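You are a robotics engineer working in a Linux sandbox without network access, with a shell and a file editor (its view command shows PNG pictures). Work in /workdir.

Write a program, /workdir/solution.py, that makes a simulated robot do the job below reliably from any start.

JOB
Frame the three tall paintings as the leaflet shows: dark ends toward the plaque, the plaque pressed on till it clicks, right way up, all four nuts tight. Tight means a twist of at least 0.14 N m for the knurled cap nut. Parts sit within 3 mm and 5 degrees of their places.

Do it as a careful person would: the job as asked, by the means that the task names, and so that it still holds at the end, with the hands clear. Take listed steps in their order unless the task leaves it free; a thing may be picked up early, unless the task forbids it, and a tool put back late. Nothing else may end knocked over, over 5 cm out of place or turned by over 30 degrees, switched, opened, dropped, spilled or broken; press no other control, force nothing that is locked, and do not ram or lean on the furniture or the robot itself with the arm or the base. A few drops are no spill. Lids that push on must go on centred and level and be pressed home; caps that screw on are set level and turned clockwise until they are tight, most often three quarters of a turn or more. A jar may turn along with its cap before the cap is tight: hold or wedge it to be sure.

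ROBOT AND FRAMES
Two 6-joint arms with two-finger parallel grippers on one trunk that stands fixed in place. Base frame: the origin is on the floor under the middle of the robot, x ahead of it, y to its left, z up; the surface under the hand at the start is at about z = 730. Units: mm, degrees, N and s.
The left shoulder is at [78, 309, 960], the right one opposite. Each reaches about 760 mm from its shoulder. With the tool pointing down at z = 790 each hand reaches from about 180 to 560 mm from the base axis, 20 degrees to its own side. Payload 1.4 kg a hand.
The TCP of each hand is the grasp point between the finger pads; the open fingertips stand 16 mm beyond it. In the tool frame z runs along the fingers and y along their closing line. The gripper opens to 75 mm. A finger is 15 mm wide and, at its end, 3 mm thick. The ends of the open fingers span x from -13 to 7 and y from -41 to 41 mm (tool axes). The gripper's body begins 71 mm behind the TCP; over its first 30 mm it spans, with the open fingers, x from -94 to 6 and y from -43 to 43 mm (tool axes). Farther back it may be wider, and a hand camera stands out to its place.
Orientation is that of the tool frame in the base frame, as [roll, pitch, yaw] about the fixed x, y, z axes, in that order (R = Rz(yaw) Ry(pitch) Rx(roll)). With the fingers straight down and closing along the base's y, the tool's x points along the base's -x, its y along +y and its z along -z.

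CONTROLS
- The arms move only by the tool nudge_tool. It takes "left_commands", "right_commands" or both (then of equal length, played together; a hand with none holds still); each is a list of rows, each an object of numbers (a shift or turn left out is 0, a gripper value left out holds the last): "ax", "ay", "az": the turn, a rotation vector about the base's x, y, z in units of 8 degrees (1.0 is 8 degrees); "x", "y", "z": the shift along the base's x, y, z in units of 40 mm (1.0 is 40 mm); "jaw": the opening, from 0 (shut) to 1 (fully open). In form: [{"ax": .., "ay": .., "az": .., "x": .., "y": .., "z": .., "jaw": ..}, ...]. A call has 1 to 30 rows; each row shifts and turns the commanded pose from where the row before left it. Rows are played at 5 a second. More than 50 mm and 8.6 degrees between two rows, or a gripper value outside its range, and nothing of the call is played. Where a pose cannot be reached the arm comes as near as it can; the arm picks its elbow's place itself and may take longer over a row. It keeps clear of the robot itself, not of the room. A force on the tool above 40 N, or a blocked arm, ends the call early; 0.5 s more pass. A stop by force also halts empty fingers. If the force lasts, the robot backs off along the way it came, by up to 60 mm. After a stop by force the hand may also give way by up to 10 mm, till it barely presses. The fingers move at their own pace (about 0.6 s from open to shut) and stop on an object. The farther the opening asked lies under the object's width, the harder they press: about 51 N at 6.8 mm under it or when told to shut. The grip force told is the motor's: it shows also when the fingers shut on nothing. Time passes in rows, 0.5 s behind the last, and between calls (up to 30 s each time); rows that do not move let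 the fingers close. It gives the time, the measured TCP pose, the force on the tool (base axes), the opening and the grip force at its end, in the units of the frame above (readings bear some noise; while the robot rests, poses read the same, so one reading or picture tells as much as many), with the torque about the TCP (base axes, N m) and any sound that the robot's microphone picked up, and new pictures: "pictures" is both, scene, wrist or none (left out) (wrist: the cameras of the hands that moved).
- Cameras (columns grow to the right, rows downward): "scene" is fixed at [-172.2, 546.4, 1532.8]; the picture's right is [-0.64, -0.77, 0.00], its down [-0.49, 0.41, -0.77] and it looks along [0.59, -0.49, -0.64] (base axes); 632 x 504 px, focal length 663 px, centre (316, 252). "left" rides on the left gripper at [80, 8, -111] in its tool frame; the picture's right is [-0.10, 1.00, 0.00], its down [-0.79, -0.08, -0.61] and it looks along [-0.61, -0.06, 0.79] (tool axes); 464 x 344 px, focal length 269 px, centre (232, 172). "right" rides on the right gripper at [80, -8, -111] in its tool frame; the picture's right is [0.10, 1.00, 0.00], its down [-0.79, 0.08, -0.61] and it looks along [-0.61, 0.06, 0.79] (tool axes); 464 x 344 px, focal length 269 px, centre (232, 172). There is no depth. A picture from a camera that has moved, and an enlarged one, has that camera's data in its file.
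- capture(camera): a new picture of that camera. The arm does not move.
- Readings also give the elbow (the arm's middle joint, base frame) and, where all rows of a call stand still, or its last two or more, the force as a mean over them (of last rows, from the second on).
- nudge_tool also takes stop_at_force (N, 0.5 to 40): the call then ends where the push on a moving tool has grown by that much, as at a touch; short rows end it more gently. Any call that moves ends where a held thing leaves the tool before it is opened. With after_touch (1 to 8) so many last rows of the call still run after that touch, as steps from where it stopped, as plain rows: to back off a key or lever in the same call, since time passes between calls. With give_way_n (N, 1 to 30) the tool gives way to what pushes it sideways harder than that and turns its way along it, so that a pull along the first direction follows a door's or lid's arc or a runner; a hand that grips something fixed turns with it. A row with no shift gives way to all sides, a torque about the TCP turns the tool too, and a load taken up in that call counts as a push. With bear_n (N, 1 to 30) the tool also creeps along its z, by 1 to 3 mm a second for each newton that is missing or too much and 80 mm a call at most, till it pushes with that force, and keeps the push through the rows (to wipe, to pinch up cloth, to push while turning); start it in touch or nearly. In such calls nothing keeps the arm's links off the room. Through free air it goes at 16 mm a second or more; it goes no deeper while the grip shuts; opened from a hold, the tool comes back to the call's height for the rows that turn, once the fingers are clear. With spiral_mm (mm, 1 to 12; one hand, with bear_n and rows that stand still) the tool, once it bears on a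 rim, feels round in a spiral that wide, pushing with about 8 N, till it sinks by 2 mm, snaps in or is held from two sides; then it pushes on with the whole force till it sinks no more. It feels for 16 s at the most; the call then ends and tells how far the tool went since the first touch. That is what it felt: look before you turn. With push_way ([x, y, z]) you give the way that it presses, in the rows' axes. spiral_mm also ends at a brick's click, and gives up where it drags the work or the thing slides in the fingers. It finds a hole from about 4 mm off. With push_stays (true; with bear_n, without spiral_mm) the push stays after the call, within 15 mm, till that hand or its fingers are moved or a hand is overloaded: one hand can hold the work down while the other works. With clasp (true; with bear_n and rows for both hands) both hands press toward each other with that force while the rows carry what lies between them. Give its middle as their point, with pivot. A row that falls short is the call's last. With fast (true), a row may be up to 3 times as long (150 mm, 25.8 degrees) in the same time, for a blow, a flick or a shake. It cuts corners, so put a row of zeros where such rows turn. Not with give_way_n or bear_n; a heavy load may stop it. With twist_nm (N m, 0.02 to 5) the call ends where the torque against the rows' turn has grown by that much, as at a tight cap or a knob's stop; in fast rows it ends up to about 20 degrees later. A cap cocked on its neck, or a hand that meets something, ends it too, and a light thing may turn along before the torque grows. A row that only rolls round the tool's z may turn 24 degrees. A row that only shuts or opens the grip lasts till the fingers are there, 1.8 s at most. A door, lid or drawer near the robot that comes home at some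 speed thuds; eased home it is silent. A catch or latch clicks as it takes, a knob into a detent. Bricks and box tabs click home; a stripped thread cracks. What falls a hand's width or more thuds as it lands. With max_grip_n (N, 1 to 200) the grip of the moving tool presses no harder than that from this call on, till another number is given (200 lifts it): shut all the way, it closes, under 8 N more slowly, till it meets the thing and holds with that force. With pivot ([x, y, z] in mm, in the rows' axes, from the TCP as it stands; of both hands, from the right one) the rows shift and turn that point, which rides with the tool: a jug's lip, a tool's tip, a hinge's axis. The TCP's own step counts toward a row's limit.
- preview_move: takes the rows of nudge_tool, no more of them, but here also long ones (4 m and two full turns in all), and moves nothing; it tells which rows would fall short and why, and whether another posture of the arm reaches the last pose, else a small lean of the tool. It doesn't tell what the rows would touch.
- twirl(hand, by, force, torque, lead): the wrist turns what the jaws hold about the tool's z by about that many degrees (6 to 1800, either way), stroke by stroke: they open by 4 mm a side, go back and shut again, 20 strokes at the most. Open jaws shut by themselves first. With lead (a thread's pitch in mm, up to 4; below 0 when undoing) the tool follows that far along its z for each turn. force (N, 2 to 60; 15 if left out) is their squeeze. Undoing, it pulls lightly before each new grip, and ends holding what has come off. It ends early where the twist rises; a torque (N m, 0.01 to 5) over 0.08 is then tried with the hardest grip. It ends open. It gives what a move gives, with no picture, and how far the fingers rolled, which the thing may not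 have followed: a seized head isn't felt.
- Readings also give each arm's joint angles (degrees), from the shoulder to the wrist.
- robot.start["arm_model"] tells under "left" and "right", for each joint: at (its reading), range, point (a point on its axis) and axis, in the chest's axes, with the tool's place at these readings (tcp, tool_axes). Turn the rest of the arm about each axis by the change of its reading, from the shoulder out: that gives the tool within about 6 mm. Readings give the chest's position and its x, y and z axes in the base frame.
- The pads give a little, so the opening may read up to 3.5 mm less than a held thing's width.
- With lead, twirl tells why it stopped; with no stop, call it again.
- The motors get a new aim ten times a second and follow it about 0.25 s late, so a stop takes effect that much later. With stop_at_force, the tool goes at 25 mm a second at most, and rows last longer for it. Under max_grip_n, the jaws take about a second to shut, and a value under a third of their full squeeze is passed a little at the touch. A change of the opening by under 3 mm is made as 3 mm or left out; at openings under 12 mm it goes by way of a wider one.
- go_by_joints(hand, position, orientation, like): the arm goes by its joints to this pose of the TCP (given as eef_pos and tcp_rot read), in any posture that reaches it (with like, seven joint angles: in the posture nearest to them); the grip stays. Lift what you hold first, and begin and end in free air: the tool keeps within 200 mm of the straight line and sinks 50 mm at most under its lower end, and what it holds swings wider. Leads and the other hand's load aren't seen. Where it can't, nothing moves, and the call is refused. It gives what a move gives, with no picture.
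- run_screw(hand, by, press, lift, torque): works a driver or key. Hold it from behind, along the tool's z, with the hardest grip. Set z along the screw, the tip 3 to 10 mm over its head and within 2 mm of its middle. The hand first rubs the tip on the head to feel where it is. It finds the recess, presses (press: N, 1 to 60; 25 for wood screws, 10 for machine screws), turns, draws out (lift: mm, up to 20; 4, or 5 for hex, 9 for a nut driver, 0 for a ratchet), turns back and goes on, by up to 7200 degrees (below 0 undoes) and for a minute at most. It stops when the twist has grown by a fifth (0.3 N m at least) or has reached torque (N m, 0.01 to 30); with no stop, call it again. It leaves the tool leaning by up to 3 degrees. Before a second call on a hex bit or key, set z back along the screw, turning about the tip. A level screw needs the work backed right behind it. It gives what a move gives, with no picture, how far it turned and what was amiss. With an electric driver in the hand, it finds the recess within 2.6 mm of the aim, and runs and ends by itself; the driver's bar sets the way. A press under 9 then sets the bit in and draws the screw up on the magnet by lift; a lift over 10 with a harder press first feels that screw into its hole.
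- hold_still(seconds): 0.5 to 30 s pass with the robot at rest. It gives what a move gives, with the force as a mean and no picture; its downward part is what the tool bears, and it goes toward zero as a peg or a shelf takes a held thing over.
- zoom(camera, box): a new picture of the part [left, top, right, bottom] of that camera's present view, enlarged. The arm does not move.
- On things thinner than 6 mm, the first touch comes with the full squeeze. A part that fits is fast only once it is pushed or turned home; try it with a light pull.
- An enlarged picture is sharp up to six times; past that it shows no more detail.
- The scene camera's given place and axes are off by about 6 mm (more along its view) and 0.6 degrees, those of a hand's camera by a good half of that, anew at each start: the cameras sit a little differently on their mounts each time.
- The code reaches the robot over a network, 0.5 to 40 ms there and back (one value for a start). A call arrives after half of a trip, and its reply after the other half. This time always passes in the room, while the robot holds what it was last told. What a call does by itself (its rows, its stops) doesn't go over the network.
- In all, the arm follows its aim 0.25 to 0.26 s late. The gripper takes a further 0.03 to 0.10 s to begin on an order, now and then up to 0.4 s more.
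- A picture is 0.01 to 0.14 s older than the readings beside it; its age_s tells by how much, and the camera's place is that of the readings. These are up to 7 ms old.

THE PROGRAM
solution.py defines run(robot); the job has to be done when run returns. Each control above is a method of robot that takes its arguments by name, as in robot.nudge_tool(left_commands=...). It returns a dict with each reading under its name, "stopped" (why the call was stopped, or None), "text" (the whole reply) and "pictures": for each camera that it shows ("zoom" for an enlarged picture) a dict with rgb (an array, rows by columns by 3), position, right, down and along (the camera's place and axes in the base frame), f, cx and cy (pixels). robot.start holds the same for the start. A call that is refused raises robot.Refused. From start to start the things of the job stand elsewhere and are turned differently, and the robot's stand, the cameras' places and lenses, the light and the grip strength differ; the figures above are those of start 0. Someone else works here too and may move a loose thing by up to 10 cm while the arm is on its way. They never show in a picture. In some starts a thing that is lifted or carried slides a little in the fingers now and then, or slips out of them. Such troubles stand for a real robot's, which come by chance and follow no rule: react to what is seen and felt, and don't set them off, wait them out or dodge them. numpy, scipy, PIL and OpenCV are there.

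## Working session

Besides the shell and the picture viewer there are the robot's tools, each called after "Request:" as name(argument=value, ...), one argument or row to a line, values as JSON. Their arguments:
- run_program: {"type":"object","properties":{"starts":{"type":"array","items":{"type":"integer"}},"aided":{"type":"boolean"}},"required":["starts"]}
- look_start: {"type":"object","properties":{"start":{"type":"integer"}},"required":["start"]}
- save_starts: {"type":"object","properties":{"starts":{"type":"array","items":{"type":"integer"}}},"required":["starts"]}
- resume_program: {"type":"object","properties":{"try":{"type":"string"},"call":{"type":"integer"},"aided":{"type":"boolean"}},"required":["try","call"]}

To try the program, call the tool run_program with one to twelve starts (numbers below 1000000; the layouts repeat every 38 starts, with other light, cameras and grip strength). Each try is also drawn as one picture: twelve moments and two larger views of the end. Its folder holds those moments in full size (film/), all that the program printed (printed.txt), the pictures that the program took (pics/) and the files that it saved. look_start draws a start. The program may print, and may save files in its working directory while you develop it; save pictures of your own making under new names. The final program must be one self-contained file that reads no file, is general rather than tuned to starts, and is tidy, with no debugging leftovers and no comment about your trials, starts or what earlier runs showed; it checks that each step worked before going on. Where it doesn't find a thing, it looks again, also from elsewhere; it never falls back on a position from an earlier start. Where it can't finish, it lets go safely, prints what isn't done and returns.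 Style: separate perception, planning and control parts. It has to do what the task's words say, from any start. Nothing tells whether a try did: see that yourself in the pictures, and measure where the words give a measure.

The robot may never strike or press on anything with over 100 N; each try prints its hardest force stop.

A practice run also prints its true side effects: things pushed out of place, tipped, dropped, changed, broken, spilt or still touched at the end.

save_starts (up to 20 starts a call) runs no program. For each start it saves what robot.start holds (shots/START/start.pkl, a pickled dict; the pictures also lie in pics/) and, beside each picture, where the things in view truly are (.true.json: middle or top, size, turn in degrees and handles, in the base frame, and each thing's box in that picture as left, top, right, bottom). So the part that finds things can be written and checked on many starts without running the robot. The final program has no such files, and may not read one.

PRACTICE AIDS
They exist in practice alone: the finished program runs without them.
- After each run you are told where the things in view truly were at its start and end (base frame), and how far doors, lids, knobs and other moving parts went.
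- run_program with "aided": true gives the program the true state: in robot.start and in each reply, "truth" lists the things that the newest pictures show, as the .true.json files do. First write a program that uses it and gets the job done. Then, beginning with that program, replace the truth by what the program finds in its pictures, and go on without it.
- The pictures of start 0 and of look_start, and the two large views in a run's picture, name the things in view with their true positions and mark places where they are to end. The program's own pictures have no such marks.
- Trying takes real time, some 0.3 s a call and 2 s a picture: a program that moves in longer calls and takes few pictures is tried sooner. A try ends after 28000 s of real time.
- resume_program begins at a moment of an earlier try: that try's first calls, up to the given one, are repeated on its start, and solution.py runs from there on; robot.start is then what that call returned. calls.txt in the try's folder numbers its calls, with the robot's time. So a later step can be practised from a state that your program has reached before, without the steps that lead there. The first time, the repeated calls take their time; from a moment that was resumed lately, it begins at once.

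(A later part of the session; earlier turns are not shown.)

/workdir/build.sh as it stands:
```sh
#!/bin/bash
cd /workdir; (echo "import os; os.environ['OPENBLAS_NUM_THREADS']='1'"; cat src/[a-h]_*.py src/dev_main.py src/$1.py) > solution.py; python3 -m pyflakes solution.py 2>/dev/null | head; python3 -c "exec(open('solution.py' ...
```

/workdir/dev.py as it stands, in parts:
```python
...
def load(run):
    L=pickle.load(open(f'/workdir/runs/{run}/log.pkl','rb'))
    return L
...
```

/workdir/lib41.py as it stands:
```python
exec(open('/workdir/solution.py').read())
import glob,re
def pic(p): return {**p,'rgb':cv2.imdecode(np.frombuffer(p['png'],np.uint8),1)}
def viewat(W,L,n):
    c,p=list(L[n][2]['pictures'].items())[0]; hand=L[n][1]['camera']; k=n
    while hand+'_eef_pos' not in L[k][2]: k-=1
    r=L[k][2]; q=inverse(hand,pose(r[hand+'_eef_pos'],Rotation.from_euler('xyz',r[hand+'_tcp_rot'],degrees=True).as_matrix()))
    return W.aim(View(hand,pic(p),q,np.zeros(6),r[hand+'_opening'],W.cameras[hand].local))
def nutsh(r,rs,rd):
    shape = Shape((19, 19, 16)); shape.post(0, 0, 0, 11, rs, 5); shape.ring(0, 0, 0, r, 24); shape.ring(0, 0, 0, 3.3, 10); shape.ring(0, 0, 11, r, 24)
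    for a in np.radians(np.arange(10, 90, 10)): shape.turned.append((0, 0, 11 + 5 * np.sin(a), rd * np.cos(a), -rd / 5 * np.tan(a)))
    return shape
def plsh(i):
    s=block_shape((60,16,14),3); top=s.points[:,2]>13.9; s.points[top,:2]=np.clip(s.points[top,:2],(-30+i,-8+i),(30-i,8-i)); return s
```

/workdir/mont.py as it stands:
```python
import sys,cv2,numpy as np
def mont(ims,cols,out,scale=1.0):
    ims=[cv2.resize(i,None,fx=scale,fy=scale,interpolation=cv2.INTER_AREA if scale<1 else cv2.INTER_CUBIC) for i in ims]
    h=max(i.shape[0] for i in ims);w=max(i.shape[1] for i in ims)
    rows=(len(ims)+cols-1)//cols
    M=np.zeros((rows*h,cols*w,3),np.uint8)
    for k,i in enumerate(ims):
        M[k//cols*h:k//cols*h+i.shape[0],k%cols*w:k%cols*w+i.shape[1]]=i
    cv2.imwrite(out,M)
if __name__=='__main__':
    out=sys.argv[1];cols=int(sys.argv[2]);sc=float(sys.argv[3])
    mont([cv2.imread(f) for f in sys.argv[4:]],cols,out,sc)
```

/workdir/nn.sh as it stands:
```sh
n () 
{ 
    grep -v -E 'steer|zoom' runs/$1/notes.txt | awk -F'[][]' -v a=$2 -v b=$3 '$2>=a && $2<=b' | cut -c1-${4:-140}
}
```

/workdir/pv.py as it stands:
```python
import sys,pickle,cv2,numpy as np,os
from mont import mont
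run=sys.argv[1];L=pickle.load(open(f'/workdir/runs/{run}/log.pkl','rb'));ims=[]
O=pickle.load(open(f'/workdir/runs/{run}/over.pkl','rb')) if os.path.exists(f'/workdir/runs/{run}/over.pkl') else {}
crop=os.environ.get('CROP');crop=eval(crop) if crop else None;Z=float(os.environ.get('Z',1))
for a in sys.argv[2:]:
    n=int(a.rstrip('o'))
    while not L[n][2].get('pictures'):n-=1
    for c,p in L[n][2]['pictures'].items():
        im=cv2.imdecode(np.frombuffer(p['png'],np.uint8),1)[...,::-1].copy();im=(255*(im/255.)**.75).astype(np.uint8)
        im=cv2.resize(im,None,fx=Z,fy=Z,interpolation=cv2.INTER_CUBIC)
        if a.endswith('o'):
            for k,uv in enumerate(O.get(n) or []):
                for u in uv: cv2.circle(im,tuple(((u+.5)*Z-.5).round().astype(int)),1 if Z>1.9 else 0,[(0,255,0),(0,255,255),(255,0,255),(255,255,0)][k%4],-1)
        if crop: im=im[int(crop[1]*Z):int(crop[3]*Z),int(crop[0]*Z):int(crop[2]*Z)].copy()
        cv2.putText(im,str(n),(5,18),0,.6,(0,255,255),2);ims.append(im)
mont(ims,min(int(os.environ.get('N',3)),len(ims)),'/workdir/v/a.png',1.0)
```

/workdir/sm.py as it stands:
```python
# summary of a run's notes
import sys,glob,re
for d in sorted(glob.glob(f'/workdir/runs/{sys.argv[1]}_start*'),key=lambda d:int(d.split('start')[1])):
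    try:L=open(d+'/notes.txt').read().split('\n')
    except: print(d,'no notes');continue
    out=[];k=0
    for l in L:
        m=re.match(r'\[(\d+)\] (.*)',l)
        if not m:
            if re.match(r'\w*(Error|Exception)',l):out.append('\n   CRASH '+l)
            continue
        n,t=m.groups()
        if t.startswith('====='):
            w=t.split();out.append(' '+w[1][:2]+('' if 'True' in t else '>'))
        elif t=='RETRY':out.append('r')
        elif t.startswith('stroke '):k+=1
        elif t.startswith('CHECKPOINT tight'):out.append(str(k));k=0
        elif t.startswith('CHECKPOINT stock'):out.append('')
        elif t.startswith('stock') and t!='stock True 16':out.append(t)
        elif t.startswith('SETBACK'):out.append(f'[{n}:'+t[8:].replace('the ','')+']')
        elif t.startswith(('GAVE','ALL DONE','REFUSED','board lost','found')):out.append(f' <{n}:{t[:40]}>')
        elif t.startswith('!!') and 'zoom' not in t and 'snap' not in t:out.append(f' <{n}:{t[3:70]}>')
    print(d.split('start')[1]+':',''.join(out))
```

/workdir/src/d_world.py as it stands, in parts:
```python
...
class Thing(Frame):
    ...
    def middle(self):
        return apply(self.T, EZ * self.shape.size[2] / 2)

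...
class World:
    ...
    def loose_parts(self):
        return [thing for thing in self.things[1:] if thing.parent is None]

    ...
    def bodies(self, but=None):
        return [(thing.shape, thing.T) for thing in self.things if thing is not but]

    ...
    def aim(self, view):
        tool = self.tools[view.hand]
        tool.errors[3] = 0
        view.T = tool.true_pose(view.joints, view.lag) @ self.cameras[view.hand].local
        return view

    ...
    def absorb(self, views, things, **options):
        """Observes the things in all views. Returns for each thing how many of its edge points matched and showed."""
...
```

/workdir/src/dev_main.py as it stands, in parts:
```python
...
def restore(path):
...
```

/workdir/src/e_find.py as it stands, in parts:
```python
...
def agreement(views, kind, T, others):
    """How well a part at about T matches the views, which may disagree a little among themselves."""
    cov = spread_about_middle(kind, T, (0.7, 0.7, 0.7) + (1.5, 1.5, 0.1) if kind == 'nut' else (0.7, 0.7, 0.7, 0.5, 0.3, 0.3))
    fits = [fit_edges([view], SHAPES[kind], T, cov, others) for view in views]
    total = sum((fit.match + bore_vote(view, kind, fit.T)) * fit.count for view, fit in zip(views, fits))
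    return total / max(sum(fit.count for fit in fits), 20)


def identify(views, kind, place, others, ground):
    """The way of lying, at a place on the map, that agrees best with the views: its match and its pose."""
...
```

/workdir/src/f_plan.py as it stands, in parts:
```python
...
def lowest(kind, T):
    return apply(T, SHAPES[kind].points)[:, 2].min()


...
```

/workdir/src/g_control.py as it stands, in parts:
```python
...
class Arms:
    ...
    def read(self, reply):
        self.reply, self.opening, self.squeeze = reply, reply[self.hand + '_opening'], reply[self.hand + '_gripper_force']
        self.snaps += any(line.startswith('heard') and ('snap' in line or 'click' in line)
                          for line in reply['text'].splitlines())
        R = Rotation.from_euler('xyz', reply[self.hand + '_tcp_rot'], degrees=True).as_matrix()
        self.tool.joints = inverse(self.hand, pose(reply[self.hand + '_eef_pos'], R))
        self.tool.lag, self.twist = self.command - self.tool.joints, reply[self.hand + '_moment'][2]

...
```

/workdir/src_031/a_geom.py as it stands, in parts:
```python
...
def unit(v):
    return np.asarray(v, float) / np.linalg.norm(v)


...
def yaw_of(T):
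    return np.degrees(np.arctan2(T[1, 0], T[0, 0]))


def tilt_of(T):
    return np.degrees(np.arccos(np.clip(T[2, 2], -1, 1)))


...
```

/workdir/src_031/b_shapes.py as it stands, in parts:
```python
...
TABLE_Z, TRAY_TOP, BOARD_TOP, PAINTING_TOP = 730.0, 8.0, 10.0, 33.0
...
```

View /workdir/v/a.png

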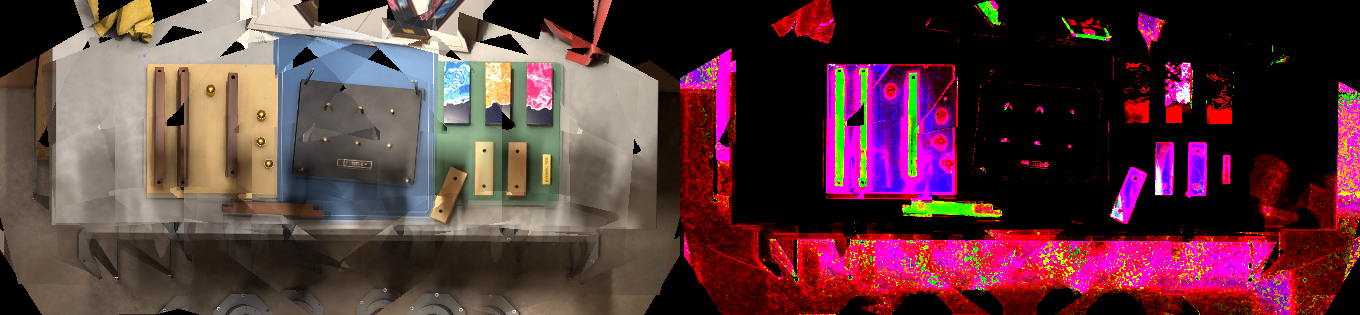

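```bash
cd /workdir && cat > an84.py <<'E'
exec(open('lib41.py').read()); note=lambda *a:None
import sys
run,kind=sys.argv[1:3];ns=list(map(int,sys.argv[3:]))
L=pickle.load(open(f'runs/{run}/log.pkl','rb'));cks=sorted(int(re.findall(r'ck_(\d+)',p)[0]) for p in glob.glob(f'runs/{run}/ck_*.pkl'))
W=restore(f'runs/{run}/ck_{max(c for c in cks if c<ns[0])}.pkl').world
views=[]
for n in ns:
    v=viewat(W,L,n)
    t=max((t for t in W.loose_parts() if t.kind==kind),key=lambda t:unit(t.middle-v.T[:3,3])@v.T[:3,2])
    v0=viewat(W,L,n-1) if L[n][0]=='zoom' else None
    W.absorb([v0,v] if v0 else [v],W.loose_parts(),restless=True);views=[W.aim(x) for x in views+[v]];o=W.bodies(t)
    m,T=identify(views,kind,(*t.middle[:2],yaw_of(t.T)),o,lowest(kind,t.T)-TABLE_Z)
    print(n,round(tilt_of(t.T),1),round(agreement(views,kind,t.T,o),2),round(m,2),round(tilt_of(T),1),T[:3,3])
E
python3 an84.py 031_start67 plaque 530 535 540; source nn.sh; n 031_start45 595 640 | grep -E 'examine|=====|SETB'; python3 - <<'E'
import pickle
L=pickle.load(open('/workdir/runs/031_start45/log.pkl','rb'));print([n for n in range(590,640) if L[n][0]=='capture'])
E
```

```text
530 0.6 0.65 0.65 13.0 [ 360.56 -356.21  740.98]
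535 0.4 0.67 0.68 1.0 [ 358.73 -355.87  737.83]
540 0.4 0.72 0.72 0.6 [ 359.52 -355.58  736.75]
[599] examine long rail [454.22  72.19 741.44] 0.17 1 0.78 0.81 68.83 [447.8   85.29 739.53]
[599] ===== long rail left False 2.21 38.0 0 [ 440. -160.  840.] 0.0
[613] SETBACK the fingers missed the long rail
[632] examine long rail [448.52  67.13 742.17] 68.45 3 0.54 0.81 0.66 [455.55  66.04 728.73]
[632] ===== long rail right True 0.88 32.0 -8 [537.29 -79.2  740.1 ] 0.06
[595, 599, 603, 605, 607, 609, 620, 624, 628, 632]
```

```bash
cd /workdir && rm -rf src_033 && cp -r src src_033 && ./build.sh exp20 && python3 -c "import ast;ast.parse(open('solution.py').read())"
```

```text
(no output)
```

Request:
run_program(
  starts=[79,82,84,87,89,91,92,96,97,98,99,100],
)

```text
start 79: the program ran to its end; ended at 3124 s after 2301 calls; force stops 0; side effects: none; picture: runs/033_start79/film.png
truly, at the start (base frame, mm): frame back board middle [373.0, -89.0, 752.0], turned -87.0 degrees; mounting cleat middle [302.0, -268.0, 745.0], turned -90.0 degrees; tall orange painting middle [450.0, -360.0, 746.0], turned -90.0 degrees; mounting cleat middle [302.0, -334.0, 745.0], turned -90.0 degrees; tall pink painting middle [450.0, -442.0, 746.0], turned -90.0 degrees; mounting cleat middle [302.0, -400.0, 745.0], turned -90.0 degrees; tall blue painting middle [450.0, -278.0, 746.0], turned -90.0 degrees; long frame rail middle [409.0, 319.0, 750.0], turned -2.0 degrees; short frame rail middle [374.0, 232.0, 750.0], turned -1.0 degrees; long frame rail middle [375.0, 280.0, 750.0], turned -1.0 degrees; short frame rail middle [454.0, 169.0, 750.0], turned 3.0 degrees; title plaque middle [320.0, -475.0, 745.0], turned 16.0 degrees; knurled cap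 nut middle [260.0, 148.0, 746.0], turned -34.0 degrees; knurled cap nut middle [330.0, 111.0, 746.0], turned 56.0 degrees; knurled cap nut middle [400.0, 127.0, 746.0], turned -91.0 degrees; knurled cap nut middle [454.0, 126.0, 746.0], turned -91.0 degrees
truly, at the end (base frame, mm): frame back board middle [385.0, -52.0, 752.0], turned -90.0 degrees; tall orange painting middle [394.0, 12.0, 755.0], turned -90.0 degrees; tall pink painting middle [396.0, -52.0, 755.0], turned -90.0 degrees; tall blue painting middle [394.0, -116.0, 755.0], turned -90.0 degrees; long frame rail middle [294.0, -52.0, 753.0], turned -90.0 degrees; short frame rail middle [384.0, 58.0, 753.0], turned 0.0 degrees; long frame rail middle [475.0, -51.0, 753.0], turned -90.0 degrees; short frame rail middle [386.0, -161.0, 753.0], turned -180.0 degrees; title plaque middle [319.0, -52.0, 748.0], turned -90.0 degrees; knurled cap nut middle [295.0, -162.0, 773.0], turned -87.0 degrees; knurled cap nut middle [475.0, -162.0, 773.0], turned 85.0 degrees; knurled cap nut middle [474.0, 58.0, 773.0], turned 27.0 degrees; knurled cap nut middle [294.0, 58.0, 773.0], turned -131.0 degrees; canvas board middle [380.0, -360.0, 734.0], turned -90.0 degrees; frame rail board middle [374.0, 222.0, 734.0], turned -91.0 degrees; red tea towel middle [627.0, -515.0, 748.0], its own corners [[664.0, -479.0, 731.0], [576.0, -446.0, 754.0], [540.0, -487.0, 733.0], [632.0, -644.0, 731.0]], 33% lying open
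Trying again: the long rail won't go on
Trying again: the arm was stopped (stopped in row 16 (right hand): the arm was blocked (arm near the robot's body); the commanded pose is now the measured one)

start 82: the program ran to its end; ended at 2932 s after 2222 calls; force stops 0; side effects: none; picture: runs/033_start82/film.png
truly, at the start (base frame, mm): frame back board middle [504.0, -97.0, 752.0], turned -1.0 degrees; mounting cleat middle [431.0, -257.0, 745.0], turned -114.0 degrees; tall orange painting middle [600.0, -360.0, 746.0], turned -90.0 degrees; mounting cleat middle [452.0, -334.0, 745.0], turned -90.0 degrees; tall pink painting middle [600.0, -442.0, 746.0], turned -90.0 degrees; mounting cleat middle [452.0, -400.0, 745.0], turned -90.0 degrees; tall blue painting middle [600.0, -278.0, 746.0], turned -90.0 degrees; long frame rail middle [498.0, 325.0, 750.0], turned -4.0 degrees; short frame rail middle [534.0, 237.0, 750.0], turned -1.0 degrees; long frame rail middle [534.0, 285.0, 750.0], turned -1.0 degrees; short frame rail middle [533.0, 189.0, 750.0], turned -1.0 degrees; title plaque middle [452.0, -458.0, 745.0], turned 0.0 degrees; knurled cap nut middle [403.0, 219.0, 746.0], turned 72.0 degrees; knurled cap nut middle [506.0, 132.0, 746.0], turned -91.0 degrees; knurled cap nut middle [560.0, 131.0, 746.0], turned -91.0 degrees; knurled cap nut middle [601.0, 154.0, 746.0], turned 79.0 degrees
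truly, at the end (base frame, mm): frame back board middle [438.0, -103.0, 752.0], turned -3.0 degrees; tall orange painting middle [373.0, -91.0, 755.0], turned -3.0 degrees; tall pink painting middle [437.0, -93.0, 755.0], turned -3.0 degrees; tall blue painting middle [501.0, -96.0, 755.0], turned -3.0 degrees; long frame rail middle [433.0, -194.0, 753.0], turned -3.0 degrees; short frame rail middle [328.0, -98.0, 753.0], turned -93.0 degrees; long frame rail middle [442.0, -13.0, 753.0], turned -3.0 degrees; short frame rail middle [547.0, -108.0, 753.0], turned 87.0 degrees; title plaque middle [435.0, -169.0, 748.0], turned -2.0 degrees; knurled cap nut middle [332.0, -9.0, 773.0], turned 81.0 degrees; knurled cap nut middle [324.0, -188.0, 773.0], turned -93.0 degrees; knurled cap nut middle [552.0, -19.0, 773.0], turned -124.0 degrees; knurled cap nut middle [544.0, -198.0, 773.0], turned 31.0 degrees; canvas board middle [530.0, -360.0, 734.0], turned -90.0 degrees; frame rail board middle [534.0, 227.0, 734.0], turned -91.0 degrees
Trying again: the blue painting is no longer where it was
Trying again: the fingers didn't get around the nut

start 84: the program ran to its end; ended at 2836 s after 2088 calls; force stops 0; side effects: none; picture: runs/033_start84/film.png
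truly, at the start (base frame, mm): frame back board middle [423.0, -17.0, 752.0], turned -93.0 degrees; mounting cleat middle [352.0, -218.0, 745.0], turned -90.0 degrees; tall orange painting middle [500.0, -310.0, 746.0], turned -90.0 degrees; mounting cleat middle [352.0, -284.0, 745.0], turned -90.0 degrees; tall pink painting middle [500.0, -416.0, 746.0], turned 21.0 degrees; mounting cleat middle [352.0, -350.0, 745.0], turned -90.0 degrees; tall blue painting middle [500.0, -228.0, 746.0], turned -90.0 degrees; long frame rail middle [430.0, 361.0, 750.0], turned 0.0 degrees; short frame rail middle [430.0, 265.0, 750.0], turned 0.0 degrees; long frame rail middle [389.0, 318.0, 750.0], turned 180.0 degrees; short frame rail middle [430.0, 217.0, 750.0], turned 0.0 degrees; title plaque middle [352.0, -408.0, 745.0], turned 0.0 degrees; knurled cap nut middle [275.0, 265.0, 738.0], turned -44.0 degrees; knurled cap nut middle [421.0, 168.0, 746.0], turned 44.0 degrees; knurled cap nut middle [457.0, 160.0, 746.0], turned -90.0 degrees; knurled cap nut middle [498.0, 135.0, 746.0], turned 179.0 degrees
truly, at the end (base frame, mm): frame back board middle [380.0, -13.0, 752.0], turned -91.0 degrees; tall orange painting middle [391.0, 50.0, 755.0], turned -91.0 degrees; tall pink painting middle [391.0, -14.0, 755.0], turned -91.0 degrees; tall blue painting middle [388.0, -78.0, 755.0], turned -91.0 degrees; long frame rail middle [290.0, -11.0, 753.0], turned -91.0 degrees; short frame rail middle [383.0, 97.0, 753.0], turned -1.0 degrees; long frame rail middle [470.0, -15.0, 753.0], turned 89.0 degrees; short frame rail middle [377.0, -122.0, 753.0], turned -1.0 degrees; title plaque middle [314.0, -11.0, 748.0], turned -92.0 degrees; knurled cap nut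 middle [287.0, -121.0, 773.0], turned -15.0 degrees; knurled cap nut middle [467.0, -125.0, 773.0], turned -36.0 degrees; knurled cap nut middle [292.0, 99.0, 773.0], turned -113.0 degrees; knurled cap nut middle [472.0, 95.0, 773.0], turned -150.0 degrees; canvas board middle [430.0, -310.0, 734.0], turned -90.0 degrees; frame rail board middle [430.0, 255.0, 734.0], turned -90.0 degrees; red tea towel middle [677.0, -465.0, 748.0], its own corners [[714.0, -429.0, 731.0], [626.0, -396.0, 754.0], [590.0, -437.0, 733.0], [682.0, -594.0, 731.0]], 33% lying open

start 87: the program ran to its end; ended at 2936 s after 2152 calls; force stops 0; side effects: none; picture: runs/033_start87/film.png
truly, at the start (base frame, mm): frame back board middle [529.0, -75.0, 752.0], turned -106.0 degrees; mounting cleat middle [402.0, -268.0, 745.0], turned -90.0 degrees; tall orange painting middle [550.0, -360.0, 746.0], turned -90.0 degrees; mounting cleat middle [402.0, -334.0, 745.0], turned -90.0 degrees; tall pink painting middle [550.0, -442.0, 746.0], turned -90.0 degrees; mounting cleat middle [372.0, -383.0, 745.0], turned 90.0 degrees; tall blue painting middle [550.0, -278.0, 746.0], turned -90.0 degrees; long frame rail middle [497.0, 347.0, 750.0], turned -175.0 degrees; short frame rail middle [550.0, 242.0, 750.0], turned 9.0 degrees; long frame rail middle [493.0, 289.0, 750.0], turned 0.0 degrees; short frame rail middle [494.0, 193.0, 750.0], turned 0.0 degrees; title plaque middle [396.0, -468.0, 745.0], turned 98.0 degrees; knurled cap nut middle [331.0, 202.0, 738.0], turned -132.0 degrees; knurled cap nut middle [467.0, 136.0, 746.0], turned -90.0 degrees; knurled cap nut middle [521.0, 137.0, 746.0], turned -90.0 degrees; knurled cap nut middle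 [575.0, 137.0, 746.0], turned -90.0 degrees
truly, at the end (base frame, mm): frame back board middle [393.0, -45.0, 752.0], turned -90.0 degrees; tall orange painting middle [402.0, 19.0, 755.0], turned -90.0 degrees; tall pink painting middle [404.0, -45.0, 755.0], turned -90.0 degrees; tall blue painting middle [404.0, -109.0, 755.0], turned -89.0 degrees; long frame rail middle [303.0, -45.0, 753.0], turned 90.0 degrees; short frame rail middle [393.0, 65.0, 753.0], turned 0.0 degrees; long frame rail middle [484.0, -44.0, 753.0], turned -90.0 degrees; short frame rail middle [395.0, -154.0, 753.0], turned 0.0 degrees; title plaque middle [327.0, -45.0, 748.0], turned -90.0 degrees; knurled cap nut middle [304.0, -155.0, 773.0], turned -121.0 degrees; knurled cap nut middle [303.0, 65.0, 773.0], turned -94.0 degrees; knurled cap nut middle [484.0, -154.0, 773.0], turned 27.0 degrees; knurled cap nut middle [483.0, 66.0, 773.0], turned -99.0 degrees; canvas board middle [480.0, -360.0, 734.0], turned -90.0 degrees; frame rail board middle [493.0, 231.0, 734.0], turned -90.0 degrees
Trying again: the cleat is no longer where it was

start 89: the program ran to its end; ended at 2633 s after 1990 calls; force stops 0; side effects: none; picture: runs/033_start89/film.png
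truly, at the start (base frame, mm): frame back board middle [371.0, -11.0, 752.0], turned 2.0 degrees; mounting cleat middle [302.0, -168.0, 745.0], turned -90.0 degrees; tall orange painting middle [450.0, -260.0, 746.0], turned -90.0 degrees; mounting cleat middle [302.0, -234.0, 745.0], turned -90.0 degrees; tall pink painting middle [450.0, -342.0, 746.0], turned -90.0 degrees; mounting cleat middle [302.0, -300.0, 745.0], turned -90.0 degrees; tall blue painting middle [450.0, -178.0, 746.0], turned -90.0 degrees; long frame rail middle [380.0, 411.0, 750.0], turned 0.0 degrees; short frame rail middle [380.0, 315.0, 750.0], turned 0.0 degrees; long frame rail middle [454.0, 357.0, 750.0], turned -179.0 degrees; short frame rail middle [380.0, 267.0, 750.0], turned 0.0 degrees; title plaque middle [260.0, -374.0, 745.0], turned 67.0 degrees; knurled cap nut middle [297.0, 233.0, 746.0], turned -98.0 degrees; knurled cap nut middle [342.0, 183.0, 746.0], turned 9.0 degrees; knurled cap nut middle [388.0, 226.0, 746.0], turned 110.0 degrees; knurled cap nut middle [472.0, 221.0, 746.0], turned -170.0 degrees
truly, at the end (base frame, mm): frame back board middle [369.0, -5.0, 752.0], turned 5.0 degrees; tall orange painting middle [305.0, -1.0, 755.0], turned 5.0 degrees; tall pink painting middle [367.0, 5.0, 755.0], turned 5.0 degrees; mounting cleat middle [431.0, 10.0, 748.0], turned 5.0 degrees; tall blue painting middle [431.0, 11.0, 755.0], turned 5.0 degrees; long frame rail middle [377.0, -95.0, 753.0], turned 5.0 degrees; short frame rail middle [260.0, -15.0, 753.0], turned -85.0 degrees; long frame rail middle [361.0, 85.0, 753.0], turned -175.0 degrees; short frame rail middle [478.0, 5.0, 753.0], turned -85.0 degrees; title plaque middle [374.0, -71.0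, 748.0], turned 5.0 degrees; knurled cap nut middle [251.0, 75.0, 773.0], turned -133.0 degrees; knurled cap nut middle [267.0, -105.0, 773.0], turned -19.0 degrees; knurled cap nut middle [486.0, -85.0, 773.0], turned -5.0 degrees; knurled cap nut middle [470.0, 94.0, 773.0], turned -98.0 degrees; frame rail board middle [380.0, 305.0, 734.0], turned -90.0 degrees; canvas board middle [380.0, -260.0, 734.0], turned -90.0 degrees

start 91: the program ran to its end; ended at 2804 s after 2138 calls; force stops 0; side effects: none; picture: runs/033_start91/film.png
truly, at the start (base frame, mm): frame back board middle [417.0, 28.0, 752.0], turned 12.0 degrees; mounting cleat middle [273.0, -171.0, 745.0], turned -73.0 degrees; tall orange painting middle [450.0, -260.0, 746.0], turned -90.0 degrees; mounting cleat middle [302.0, -234.0, 745.0], turned -90.0 degrees; tall pink painting middle [450.0, -342.0, 746.0], turned -90.0 degrees; mounting cleat middle [302.0, -300.0, 745.0], turned -90.0 degrees; tall blue painting middle [450.0, -178.0, 746.0], turned -90.0 degrees; long frame rail middle [375.0, 424.0, 750.0], turned -3.0 degrees; short frame rail middle [370.0, 328.0, 750.0], turned -3.0 degrees; long frame rail middle [373.0, 376.0, 750.0], turned -3.0 degrees; short frame rail middle [367.0, 280.0, 750.0], turned -3.0 degrees; title plaque middle [302.0, -358.0, 745.0], turned 0.0 degrees; knurled cap nut middle [252.0, 212.0, 746.0], turned -115.0 degrees; knurled cap nut middle [319.0, 217.0, 746.0], turned -61.0 degrees; knurled cap nut middle [402.0, 210.0, 746.0], turned 81.0 degrees; knurled cap nut middle [453.0, 235.0, 746.0], turned -50.0 degrees
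truly, at the end (base frame, mm): frame back board middle [387.0, 24.0, 752.0], turned 1.0 degrees; tall orange painting middle [323.0, 33.0, 755.0], turned 1.0 degrees; tall pink painting middle [386.0, 35.0, 755.0], turned 1.0 degrees; tall blue painting middle [450.0, 34.0, 755.0], turned 1.0 degrees; long frame rail middle [388.0, -65.0, 753.0], turned 1.0 degrees; short frame rail middle [277.0, 23.0, 753.0], turned -89.0 degrees; long frame rail middle [386.0, 115.0, 753.0], turned 1.0 degrees; short frame rail middle [496.0, 26.0, 753.0], turned -89.0 degrees; title plaque middle [387.0, -42.0, 748.0], turned 0.0 degrees; knurled cap nut middle [278.0, -67.0, 773.0], turned -149.0 degrees; knurled cap nut middle [276.0, 113.0, 773.0], turned -62.0 degrees; knurled cap nut middle [498.0, -65.0, 773.0], turned 101.0 degrees; knurled cap nut middle [496.0, 115.0, 773.0], turned 79.0 degrees; frame rail board middle [369.0, 318.0, 734.0], turned -93.0 degrees; canvas board middle [380.0, -260.0, 734.0], turned -90.0 degrees; red tea towel middle [628.0, -415.0, 748.0], its own corners [[664.0, -379.0, 731.0], [576.0, -345.0, 754.0], [540.0, -387.0, 733.0], [632.0, -544.0, 731.0]], 33% lying open

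start 92: the program ran to its end; ended at 2783 s after 2065 calls; force stops 0; side effects: none; picture: runs/033_start92/film.png
truly, at the start (base frame, mm): frame back board middle [541.0, -76.0, 752.0], turned -90.0 degrees; mounting cleat middle [402.0, -268.0, 745.0], turned -90.0 degrees; tall orange painting middle [550.0, -360.0, 746.0], turned -90.0 degrees; mounting cleat middle [402.0, -334.0, 745.0], turned -90.0 degrees; tall pink painting middle [550.0, -442.0, 746.0], turned -90.0 degrees; mounting cleat middle [402.0, -400.0, 745.0], turned -90.0 degrees; tall blue painting middle [550.0, -278.0, 746.0], turned -90.0 degrees; long frame rail middle [534.0, 343.0, 748.0], turned -23.0 degrees; short frame rail middle [495.0, 210.0, 750.0], turned -4.0 degrees; long frame rail middle [499.0, 258.0, 750.0], turned -4.0 degrees; short frame rail middle [492.0, 163.0, 750.0], turned -4.0 degrees; title plaque middle [402.0, -458.0, 745.0], turned 0.0 degrees; knurled cap nut middle [385.0, 125.0, 746.0], turned 173.0 degrees; knurled cap nut middle [425.0, 111.0, 746.0], turned 44.0 degrees; knurled cap nut middle [514.0, 120.0, 746.0], turned 90.0 degrees; knurled cap nut middle [569.0, 100.0, 746.0], turned -94.0 degrees
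truly, at the end (base frame, mm): frame back board middle [391.0, -65.0, 752.0], turned -91.0 degrees; tall orange painting middle [402.0, -2.0, 755.0], turned -91.0 degrees; tall pink painting middle [402.0, -66.0, 755.0], turned -91.0 degrees; tall blue painting middle [400.0, -129.0, 755.0], turned -91.0 degrees; long frame rail middle [301.0, -63.0, 753.0], turned -91.0 degrees; short frame rail middle [392.0, 45.0, 753.0], turned -1.0 degrees; long frame rail middle [481.0, -66.0, 753.0], turned -91.0 degrees; short frame rail middle [390.0, -174.0, 753.0], turned -1.0 degrees; title plaque middle [325.0, -64.0, 748.0], turned -91.0 degrees; knurled cap nut middle [303.0, 47.0, 773.0], turned 129.0 degrees; knurled cap nut middle [300.0, -173.0, 773.0], turned 50.0 degrees; knurled cap nut middle [480.0, -176.0, 773.0], turned 159.0 degrees; canvas board middle [480.0, -360.0, 734.0], turned -90.0 degrees; frame rail board middle [495.0, 201.0, 734.0], turned -94.0 degrees
Trying again: the arm was stopped (stopped in row 11 (left hand): the held thing left the tool; the commanded pose is now the measured one)
Trying again: the arm was stopped (stopped in row 7 (left hand): the held thing left the tool; the commanded pose is now the measured one)

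start 96: the program ran to its end; ended at 2886 s after 2117 calls; force stops 0; side effects: none; picture: runs/033_start96/film.png
truly, at the start (base frame, mm): frame back board middle [447.0, -44.0, 752.0], turned -89.0 degrees; mounting cleat middle [352.0, -218.0, 745.0], turned -90.0 degrees; tall orange painting middle [500.0, -310.0, 746.0], turned -90.0 degrees; mounting cleat middle [352.0, -284.0, 745.0], turned -90.0 degrees; tall pink painting middle [500.0, -392.0, 746.0], turned -90.0 degrees; mounting cleat middle [352.0, -350.0, 745.0], turned -90.0 degrees; tall blue painting middle [500.0, -228.0, 746.0], turned -90.0 degrees; long frame rail middle [484.0, 370.0, 750.0], turned -1.0 degrees; short frame rail middle [430.0, 265.0, 750.0], turned 0.0 degrees; long frame rail middle [430.0, 313.0, 750.0], turned 0.0 degrees; short frame rail middle [430.0, 217.0, 750.0], turned 0.0 degrees; title plaque middle [352.0, -408.0, 745.0], turned 0.0 degrees; knurled cap nut middle [266.0, 203.0, 738.0], turned -6.0 degrees; knurled cap nut middle [412.0, 162.0, 746.0], turned -3.0 degrees; knurled cap nut middle [457.0, 160.0, 746.0], turned -90.0 degrees; knurled cap nut middle [526.0, 128.0, 746.0], turned -148.0 degrees
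truly, at the end (base frame, mm): frame back board middle [384.0, -40.0, 752.0], turned -89.0 degrees; tall orange painting middle [391.0, 24.0, 755.0], turned -89.0 degrees; tall pink painting middle [394.0, -40.0, 755.0], turned -89.0 degrees; tall blue painting middle [395.0, -103.0, 755.0], turned -88.0 degrees; long frame rail middle [294.0, -41.0, 753.0], turned -89.0 degrees; short frame rail middle [381.0, 70.0, 753.0], turned 1.0 degrees; long frame rail middle [474.0, -38.0, 753.0], turned -89.0 degrees; short frame rail middle [386.0, -149.0, 753.0], turned 1.0 degrees; title plaque middle [318.0, -41.0, 748.0], turned -89.0 degrees; knurled cap nut middle [296.0, -151.0, 773.0], turned 32.0 degrees; knurled cap nut middle [476.0, -148.0, 773.0], turned -87.0 degrees; knurled cap nut middle [471.0, 72.0, 773.0], turned -41.0 degrees; canvas board middle [430.0, -310.0, 734.0], turned -90.0 degrees; frame rail board middle [430.0, 255.0, 734.0], turned -90.0 degrees; red tea towel middle [678.0, -465.0, 748.0], its own corners [[714.0, -429.0, 731.0], [626.0, -395.0, 754.0], [590.0, -437.0, 733.0], [682.0, -594.0, 731.0]], 33% lying open

start 97: the program ran to its end; ended at 1356 s after 1022 calls; force stops 0; side effects: none; picture: runs/033_start97/film.png
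truly, at the start (base frame, mm): frame back board middle [529.0, 19.0, 752.0], turned -90.0 degrees; mounting cleat middle [424.0, -144.0, 745.0], turned 92.0 degrees; tall orange painting middle [600.0, -260.0, 746.0], turned -90.0 degrees; mounting cleat middle [452.0, -234.0, 745.0], turned -90.0 degrees; tall pink painting middle [600.0, -342.0, 746.0], turned -90.0 degrees; mounting cleat middle [452.0, -300.0, 745.0], turned -90.0 degrees; tall blue painting middle [600.0, -178.0, 746.0], turned -90.0 degrees; long frame rail middle [530.0, 411.0, 750.0], turned 0.0 degrees; short frame rail middle [530.0, 315.0, 750.0], turned 0.0 degrees; long frame rail middle [530.0, 363.0, 750.0], turned 0.0 degrees; short frame rail middle [530.0, 267.0, 750.0], turned 0.0 degrees; title plaque middle [453.0, -368.0, 745.0], turned -72.0 degrees; knurled cap nut middle [372.0, 292.0, 738.0], turned 147.0 degrees; knurled cap nut middle [503.0, 210.0, 746.0], turned -90.0 degrees; knurled cap nut middle [557.0, 226.0, 746.0], turned -99.0 degrees; knurled cap nut middle [609.0, 185.0, 746.0], turned 83.0 degrees
truly, at the end (base frame, mm): frame back board middle [429.0, 16.0, 752.0], turned -89.0 degrees; mounting cleat middle [438.0, 80.0, 748.0], turned 91.0 degrees; tall orange painting middle [438.0, 79.0, 755.0], turned -89.0 degrees; tall pink painting middle [438.0, 15.0, 755.0], turned -89.0 degrees; tall blue painting middle [439.0, -49.0, 755.0], turned -89.0 degrees; long frame rail middle [530.0, 411.0, 750.0], turned 0.0 degrees; short frame rail middle [530.0, 315.0, 750.0], turned 0.0 degrees; long frame rail middle [530.0, 363.0, 750.0], turned 0.0 degrees; short frame rail middle [530.0, 267.0, 750.0], turned 0.0 degrees; title plaque middle [480.0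, -353.0, 746.0], turned -92.0 degrees; knurled cap nut middle [503.0, 210.0, 746.0], turned -90.0 degrees; knurled cap nut middle [557.0, 226.0, 746.0], turned -99.0 degrees; knurled cap nut middle [609.0, 185.0, 746.0], turned 83.0 degrees; frame rail board middle [530.0, 305.0, 734.0], turned -90.0 degrees; canvas board middle [530.0, -260.0, 734.0], turned -90.0 degrees
Trying again: the arm was stopped (stopped in row 6 (right hand): the held thing left the tool; the commanded pose is now the measured one)
Trying again: the arm was stopped (stopped in row 7 (right hand): the held thing left the tool; the commanded pose is now the measured one)

start 98: the program ran to its end; ended at 3102 s after 2307 calls; force stops 0; side effects: none; picture: runs/033_start98/film.png
truly, at the start (base frame, mm): frame back board middle [523.0, -27.0, 752.0], turned 93.0 degrees; mounting cleat middle [452.0, -218.0, 745.0], turned -90.0 degrees; tall orange painting middle [600.0, -310.0, 746.0], turned -90.0 degrees; mounting cleat middle [452.0, -284.0, 745.0], turned -90.0 degrees; tall pink painting middle [600.0, -392.0, 746.0], turned -90.0 degrees; mounting cleat middle [452.0, -350.0, 745.0], turned -90.0 degrees; tall blue painting middle [600.0, -228.0, 746.0], turned -90.0 degrees; long frame rail middle [530.0, 361.0, 750.0], turned 0.0 degrees; short frame rail middle [571.0, 294.0, 750.0], turned -3.0 degrees; long frame rail middle [367.0, 196.0, 742.0], turned 88.0 degrees; short frame rail middle [530.0, 217.0, 750.0], turned 0.0 degrees; title plaque middle [460.0, -426.0, 745.0], turned -101.0 degrees; knurled cap nut middle [407.0, 219.0, 746.0], turned 94.0 degrees; knurled cap nut middle [488.0, 139.0, 746.0], turned -14.0 degrees; knurled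 cap nut middle [578.0, 173.0, 746.0], turned 173.0 degrees; knurled cap nut middle [611.0, 160.0, 746.0], turned -90.0 degrees
truly, at the end (base frame, mm): frame back board middle [429.0, -28.0, 752.0], turned 90.0 degrees; tall orange painting middle [418.0, -92.0, 755.0], turned 89.0 degrees; tall pink painting middle [418.0, -29.0, 755.0], turned 90.0 degrees; tall blue painting middle [418.0, 35.0, 755.0], turned 89.0 degrees; long frame rail middle [519.0, -29.0, 753.0], turned -90.0 degrees; short frame rail middle [428.0, -138.0, 753.0], turned -1.0 degrees; long frame rail middle [338.0, -28.0, 753.0], turned 90.0 degrees; short frame rail middle [429.0, 81.0, 753.0], turned 0.0 degrees; title plaque middle [495.0, -29.0, 748.0], turned 89.0 degrees; knurled cap nut middle [339.0, 82.0, 773.0], turned 106.0 degrees; knurled cap nut middle [338.0, -138.0, 773.0], turned 136.0 degrees; knurled cap nut middle [519.0, 81.0, 773.0], turned 161.0 degrees; knurled cap nut middle [518.0, -139.0, 773.0], turned -99.0 degrees; canvas board middle [530.0, -310.0, 734.0], turned -90.0 degrees; frame rail board middle [530.0, 255.0, 734.0], turned -90.0 degrees

start 99: the program ran to its end; ended at 2582 s after 1907 calls; force stops 0; side effects: none; picture: runs/033_start99/film.png
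truly, at the start (base frame, mm): frame back board middle [508.0, 24.0, 752.0], turned -91.0 degrees; mounting cleat middle [402.0, -168.0, 745.0], turned -90.0 degrees; tall orange painting middle [550.0, -260.0, 746.0], turned -90.0 degrees; mounting cleat middle [402.0, -234.0, 745.0], turned -90.0 degrees; tall pink painting middle [550.0, -342.0, 746.0], turned -90.0 degrees; mounting cleat middle [402.0, -300.0, 745.0], turned -90.0 degrees; tall blue painting middle [550.0, -178.0, 746.0], turned -90.0 degrees; long frame rail middle [525.0, 429.0, 750.0], turned -8.0 degrees; short frame rail middle [482.0, 339.0, 750.0], turned -3.0 degrees; long frame rail middle [484.0, 387.0, 750.0], turned -3.0 degrees; short frame rail middle [480.0, 291.0, 750.0], turned -3.0 degrees; title plaque middle [402.0, -358.0, 745.0], turned 0.0 degrees; knurled cap nut middle [373.0, 235.0, 746.0], turned 2.0 degrees; knurled cap nut middle [482.0, 257.0, 746.0], turned -93.0 degrees; knurled cap nut middle [508.0, 208.0, 746.0], turned 74.0 degrees; knurled cap nut middle [558.0, 230.0, 746.0], turned -93.0 degrees
truly, at the end (base frame, mm): frame back board middle [384.0, 23.0, 752.0], turned -91.0 degrees; tall orange painting middle [396.0, 86.0, 755.0], turned -92.0 degrees; tall pink painting middle [395.0, 22.0, 755.0], turned -92.0 degrees; tall blue painting middle [392.0, -42.0, 755.0], turned -92.0 degrees; long frame rail middle [294.0, 26.0, 753.0], turned -91.0 degrees; short frame rail middle [387.0, 133.0, 753.0], turned -1.0 degrees; long frame rail middle [474.0, 21.0, 753.0], turned -91.0 degrees; short frame rail middle [382.0, -86.0, 753.0], turned -1.0 degrees; title plaque middle [318.0, 25.0, 748.0], turned -92.0 degrees; knurled cap nut middle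 [297.0, 135.0, 773.0], turned -24.0 degrees; knurled cap nut middle [477.0, 131.0, 773.0], turned -47.0 degrees; knurled cap nut middle [472.0, -89.0, 773.0], turned 75.0 degrees; knurled cap nut middle [292.0, -85.0, 773.0], turned 172.0 degrees; frame rail board middle [481.0, 329.0, 734.0], turned -93.0 degrees; canvas board middle [480.0, -260.0, 734.0], turned -90.0 degrees

start 100: the program ran to its end; ended at 2908 s after 2128 calls; force stops 0; side effects: none; picture: runs/033_start100/film.png
truly, at the start (base frame, mm): frame back board middle [464.0, -124.0, 752.0], turned 98.0 degrees; mounting cleat middle [330.0, -307.0, 745.0], turned -99.0 degrees; tall orange painting middle [500.0, -410.0, 746.0], turned -90.0 degrees; mounting cleat middle [352.0, -384.0, 745.0], turned -90.0 degrees; tall pink painting middle [498.0, -517.0, 746.0], turned 176.0 degrees; mounting cleat middle [352.0, -450.0, 745.0], turned -90.0 degrees; tall blue painting middle [500.0, -328.0, 746.0], turned -90.0 degrees; long frame rail middle [430.0, 261.0, 750.0], turned 0.0 degrees; short frame rail middle [430.0, 165.0, 750.0], turned 0.0 degrees; long frame rail middle [430.0, 213.0, 750.0], turned 0.0 degrees; short frame rail middle [430.0, 117.0, 750.0], turned 0.0 degrees; title plaque middle [370.0, -515.0, 745.0], turned 128.0 degrees; knurled cap nut middle [369.0, 70.0, 746.0], turned 68.0 degrees; knurled cap nut middle [403.0, 60.0, 746.0], turned -90.0 degrees; knurled cap nut middle [475.0, 66.0, 746.0], turned 119.0 degrees; knurled cap nut middle [511.0, 60.0, 746.0], turned -90.0 degrees
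truly, at the end (base frame, mm): frame back board middle [397.0, -139.0, 752.0], turned 99.0 degrees; tall orange painting middle [396.0, -203.0, 755.0], turned 99.0 degrees; tall pink painting middle [386.0, -141.0, 755.0], turned 99.0 degrees; tall blue painting middle [376.0, -78.0, 755.0], turned 99.0 degrees; long frame rail middle [486.0, -124.0, 753.0], turned -81.0 degrees; short frame rail middle [414.0, -247.0, 753.0], turned -171.0 degrees; long frame rail middle [307.0, -153.0, 753.0], turned -81.0 degrees; short frame rail middle [379.0, -30.0, 753.0], turned 9.0 degrees; title plaque middle [462.0, -128.0, 748.0], turned 99.0 degrees; knurled cap nut middle [290.0, -44.0, 773.0], turned 17.0 degrees; knurled cap nut middle [325.0, -261.0, 773.0], turned 172.0 degrees; knurled cap nut middle [468.0, -16.0, 773.0], turned 167.0 degrees; knurled cap nut middle [503.0, -233.0, 773.0], turned -157.0 degrees; canvas board middle [430.0, -410.0, 734.0], turned -90.0 degrees; frame rail board middle [430.0, 155.0, 734.0], turned -90.0 degrees; red tea towel middle [677.0, -565.0, 748.0], its own corners [[714.0, -529.0, 731.0], [626.0, -496.0, 754.0], [590.0, -537.0, 733.0], [682.0, -694.0, 731.0]], 33% lying open
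Trying again: the cleat is no longer where it was
```

```bash
cd /workdir; python3 sm.py 033 | cut -c1-700; source nn.sh; grep -n -E 'SETBACK' runs/033_start97/notes.txt | head -3;  n 033_start97 590 1030 170 | grep -v -E '^\[[0-9]+\] +(align|jumped|ground)' | head -70
```

```text
79:  cl cl cl or pi bl pl> pl lorrrrrrrr[781:long rail won't go on] lo lo sh> sh sh nu> <1163:found nut [338.41 157.42 747.08] 0.87 Fa> nu12 <1441:nudge_tool stopped in row 16 (right hand): the arm was blocked (arm> <1442:go_by_joints None ['stops so far: 1']> <1443:hold_still None ['stops so far: 1']>[1443:arm was stopped (stopped in row 16 (right hand): arm was blocked (arm near robot's body); commanded pose is now measured one)] <1444:nudge_tool None ['stops so far: 1']> <1445:go_by_joints None ['stops so far: 1']> <1446:hold_still None ['stops so far: 1']> <1448:nudge_tool None ["right hand out of reach, approached as far as the> <1449:go_by_joints None ['stops so far: 1']> <1450:hold_st
82:  cl cl cl or pi bl[372:blue painting is no longer where it was] <411:found blue painting [ 537.73 -292.52  74> bl pl lo lo> lo sh> sh sh nu[881:fingers didn't get around nut] nu24 nu12 nu12 nu> nu12 <2222:ALL DONE []>
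84:  cl cl cl or pi> pi bl pl> pl lo lo sh sh nu> nu> nu> nu12 <1245:nudge_tool None ["left hand out of reach, approached as far as the > <1247:REFUSED go_by_joints it found no way there; nothing moved> nu12 nu12 nu12 <2087:ALL DONE []>
87:  cl cl[183:cleat is no longer where it was] <220:found cleat [ 407.11 -285.42  744.33] 0.> cl cl or pi bl pl lo lo sh> shrr sh nu> nu> nu12 nu12 nu12 nu12 <2152:ALL DONE []>
89:  cl cl cl or pi bl <398:REFUSED go_by_joints it found no way there; nothing moved> plrrr lo lo sh sh nu12 nu12 nu13 nu> nu <1945:nudge_tool stopped in row 2 (right hand): the held thing left the t> <1962:nudge_tool stopped in row 1 (right hand): the held thing left the t>14 <1989:ALL DONE []>
91:  cl cl cl or pi bl pl lo lo sh sh nu13 nu12 nu12 nu> nur <2111:nudge_tool stopped in row 4 (left hand): the held thing left the to>24 <2138:ALL DONE []>
92:  cl cl cl or pi bl pl> pl lo lo sh sh <742:nudge_tool stopped in row 11 (left hand): the held thing left the t>[744:arm was stopped (stopped in row 11 (left hand): held thing left tool; commanded pose is now measured one)] <780:found short rail [413.52  83.95 749.52] > sh nu> <866:nudge_tool stopped in row 7 (left hand): the held thing left the to>[868:arm was stopped (stopped in row 7 (left hand): held thing left tool; commanded pose is now measured one)] nu> nu12 nu12 nu11 nu12 <2065:ALL DONE []>
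96:  cl <212:found cleat [ 380.75 -300.64  744.52] 0.> cl cl or pi bl pl> plrr lo lo sh sh nu> nu> nu> nu12 <1278:REFUSED go_by_joints it found no way there; nothing moved> nu12 nu12 nu12 <2116:ALL DONE []>
97:  cl cl cl or pi bl <404:nudge_tool stopped in row 6 (right hand): the held thing left the t>[406:arm was stopped (stopped in row 6 (right hand): held thing left tool; commanded pose is now measured one)] bl pl <503:nudge_tool stopped in row 7 (right hand): the held thing left the t>[505:arm was stopped (stopped in row 7 (right hand): held thing left tool; commanded pose is now measured one)] <544:found plaque [ 470.82 -354.27  746.52] 0> <590:found plaque [ 470.86 -354.27  746.34] 0> <636:found plaque [ 471.04 -354.29  746.17] 0> <682:found plaque [ 471.13 -354.2   746.21] 0> <728:found plaque [ 470.8  -354.15  746.72] 0> <774:found plaque [ 471.01 -354.3   746.57] 0> <820:found plaque [
98:  lo> cl cl cl or> or pi> pi bl> bl pl lo lo sh sh nu12 nu> nu> nurrr11 nu12 nu <2280:nudge_tool stopped in row 4 (left hand): the held thing left the to> <2281:go_by_joints stopped (left hand): the held thing left the tool; the>16 <2307:ALL DONE []>
99:  cl cl cl or pi bl pl> pl lo lo sh sh nu12 nu12 nu12 nu12 <1907:ALL DONE []>
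100:  cl cl cl[247:cleat is no longer where it was] <283:found cleat [ 362.15 -402.6   744.31] 1.> cl or> or pi bl> bl pl lo lor sh sh> sh nu12 nu12 nu12 nu12 <2128:ALL DONE []>
187:[406] SETBACK the arm was stopped (stopped in row 6 (right hand): the held thing left the tool; the commanded pose is now the measured one)
238:[505] SETBACK the arm was stopped (stopped in row 7 (right hand): the held thing left the tool; the commanded pose is now the measured one)
[590] found plaque [ 470.86 -354.27  746.34] 0.41 False
[595] examine plaque [ 470.67 -354.33  746.58] 0.34 1 0.74 0.75 0.61 [ 469.06 -354.52  740.64]
[595] votes 0.0
[600] votes -0.02
[605] votes -0.28
[610] votes -0.28
[636] found plaque [ 471.04 -354.29  746.17] 0.6 False
[641] examine plaque [ 470.92 -354.32  746.36] 0.13 1 0.72 0.74 0.58 [ 469.39 -354.47  740.4 ]
[641] votes -0.01
[646] votes -0.01
[651] votes 0.06
[656] votes 0.03
[682] found plaque [ 471.13 -354.2   746.21] 0.69 False
[687] examine plaque [ 470.98 -354.23  746.5 ] 0.24 1 0.73 0.74 0.65 [ 469.18 -354.31  741.05]
[687] votes -0.02
[692] votes -0.0
[697] votes -0.18
[702] votes -0.15
[728] found plaque [ 470.8  -354.15  746.72] 0.64 False
[733] examine plaque [ 470.7  -354.17  746.84] 0.2 1 0.74 0.74 0.57 [ 469.27 -354.25  740.49]
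[733] votes 0.0
[738] votes 0.08
[743] votes 0.08
[748] votes 0.06
[774] found plaque [ 471.01 -354.3   746.57] 0.4 False
[779] examine plaque [ 470.94 -354.28  746.74] 0.18 1 0.75 0.75 0.6 [ 469.72 -354.19  740.69]
[779] votes -0.01
[784] votes -0.04
[789] votes -0.04
[794] votes -0.07
[820] found plaque [ 470.94 -354.29  746.75] 0.62 False
[825] examine plaque [ 470.85 -354.31  746.92] 0.32 1 0.73 0.74 0.6 [ 469.6  -354.34  740.71]
[825] votes -0.02
[830] votes 0.0
[835] votes 0.0
[840] votes -0.03
[866] found plaque [ 471.1  -354.34  746.83] 0.31 False
[871] examine plaque [ 470.96 -354.33  746.99] 0.41 1 0.73 0.73 0.55 [ 469.53 -354.16  740.71]
[871] votes -0.03
[876] votes 0.05
[881] votes -0.08
[886] votes -0.08
[912] found plaque [ 471.33 -354.39  746.51] 0.39 False
[917] examine plaque [ 471.25 -354.35  746.69] 0.15 1 0.73 0.72 0.57 [ 469.83 -354.15  740.79]
[917] votes 0.0
[922] votes -0.05
[927] votes -0.19
[932] votes -0.19
[958] found plaque [ 471.6  -354.38  746.48] 0.54 False
[963] examine plaque [ 471.51 -354.4   746.7 ] 0.16 1 0.73 0.74 0.68 [ 469.94 -354.36  741.02]
[963] votes 0.0
[968] votes 0.05
[973] votes -0.1
[978] votes -0.09
[1004] found plaque [ 471.2  -354.35  746.84] 0.57 False
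[1019] final [np.float64(0.6810978800820434), np.float64(0.7466592233047626), np.float64(0.6801621007754827), np.float64(0.6388505777506889)]
[1022] GAVE UP ["a plaque isn't fitted", "a long rail isn't fitted", "a long rail isn't fitted", "a short rail isn't fitted", "a short rail isn't fitted", "a nut isn't fi
```

```bash
cd /workdir && N=3 python3 pv.py 033_start97 594 595 600 605 610 485; source nn.sh; n 033_start97 480 548 200
```

```text
[483] votes -0.46
[483] ===== plaque right True 2.42 30.0 0 [351.37  14.98 740.21] 0.03
[488] follow 0.64 [0.11 0.11 0.21 0.13 0.25 0.3 ]
[491] follow 0.57 [0.14 0.1  0.33 0.2  0.55 0.59]
[494] follow 0.54 [0.21 0.02 0.44 0.24 0.78 0.7 ]
[498] follow 0.51 [0.22 0.14 0.55 0.3  0.93 0.85]
[503] !! nudge_tool stopped in row 7 (right hand): the held thing left the tool; the commanded pose is now the measured one ['stopped in row 7 (right hand): the held thing left the tool; the commanded
[505] SETBACK the arm was stopped (stopped in row 7 (right hand): the held thing left the tool; the commanded pose is now the measured one)
[514] examine plaque [ 445.3  -368.86  741.  ] 0.0 1 0.03 0.18 17.5 [ 448.32 -366.99  747.07]
[519] examine plaque [ 445.3  -368.86  741.  ] 0.0 2 0.03 0.14 20.58 [ 455.77 -357.13  740.99]
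[524] examine plaque [ 445.3  -368.86  741.  ] 0.0 3 0.03 0.07 17.36 [ 446.67 -363.71  748.53]
[544] found plaque [ 470.82 -354.27  746.52] 0.29 False
```

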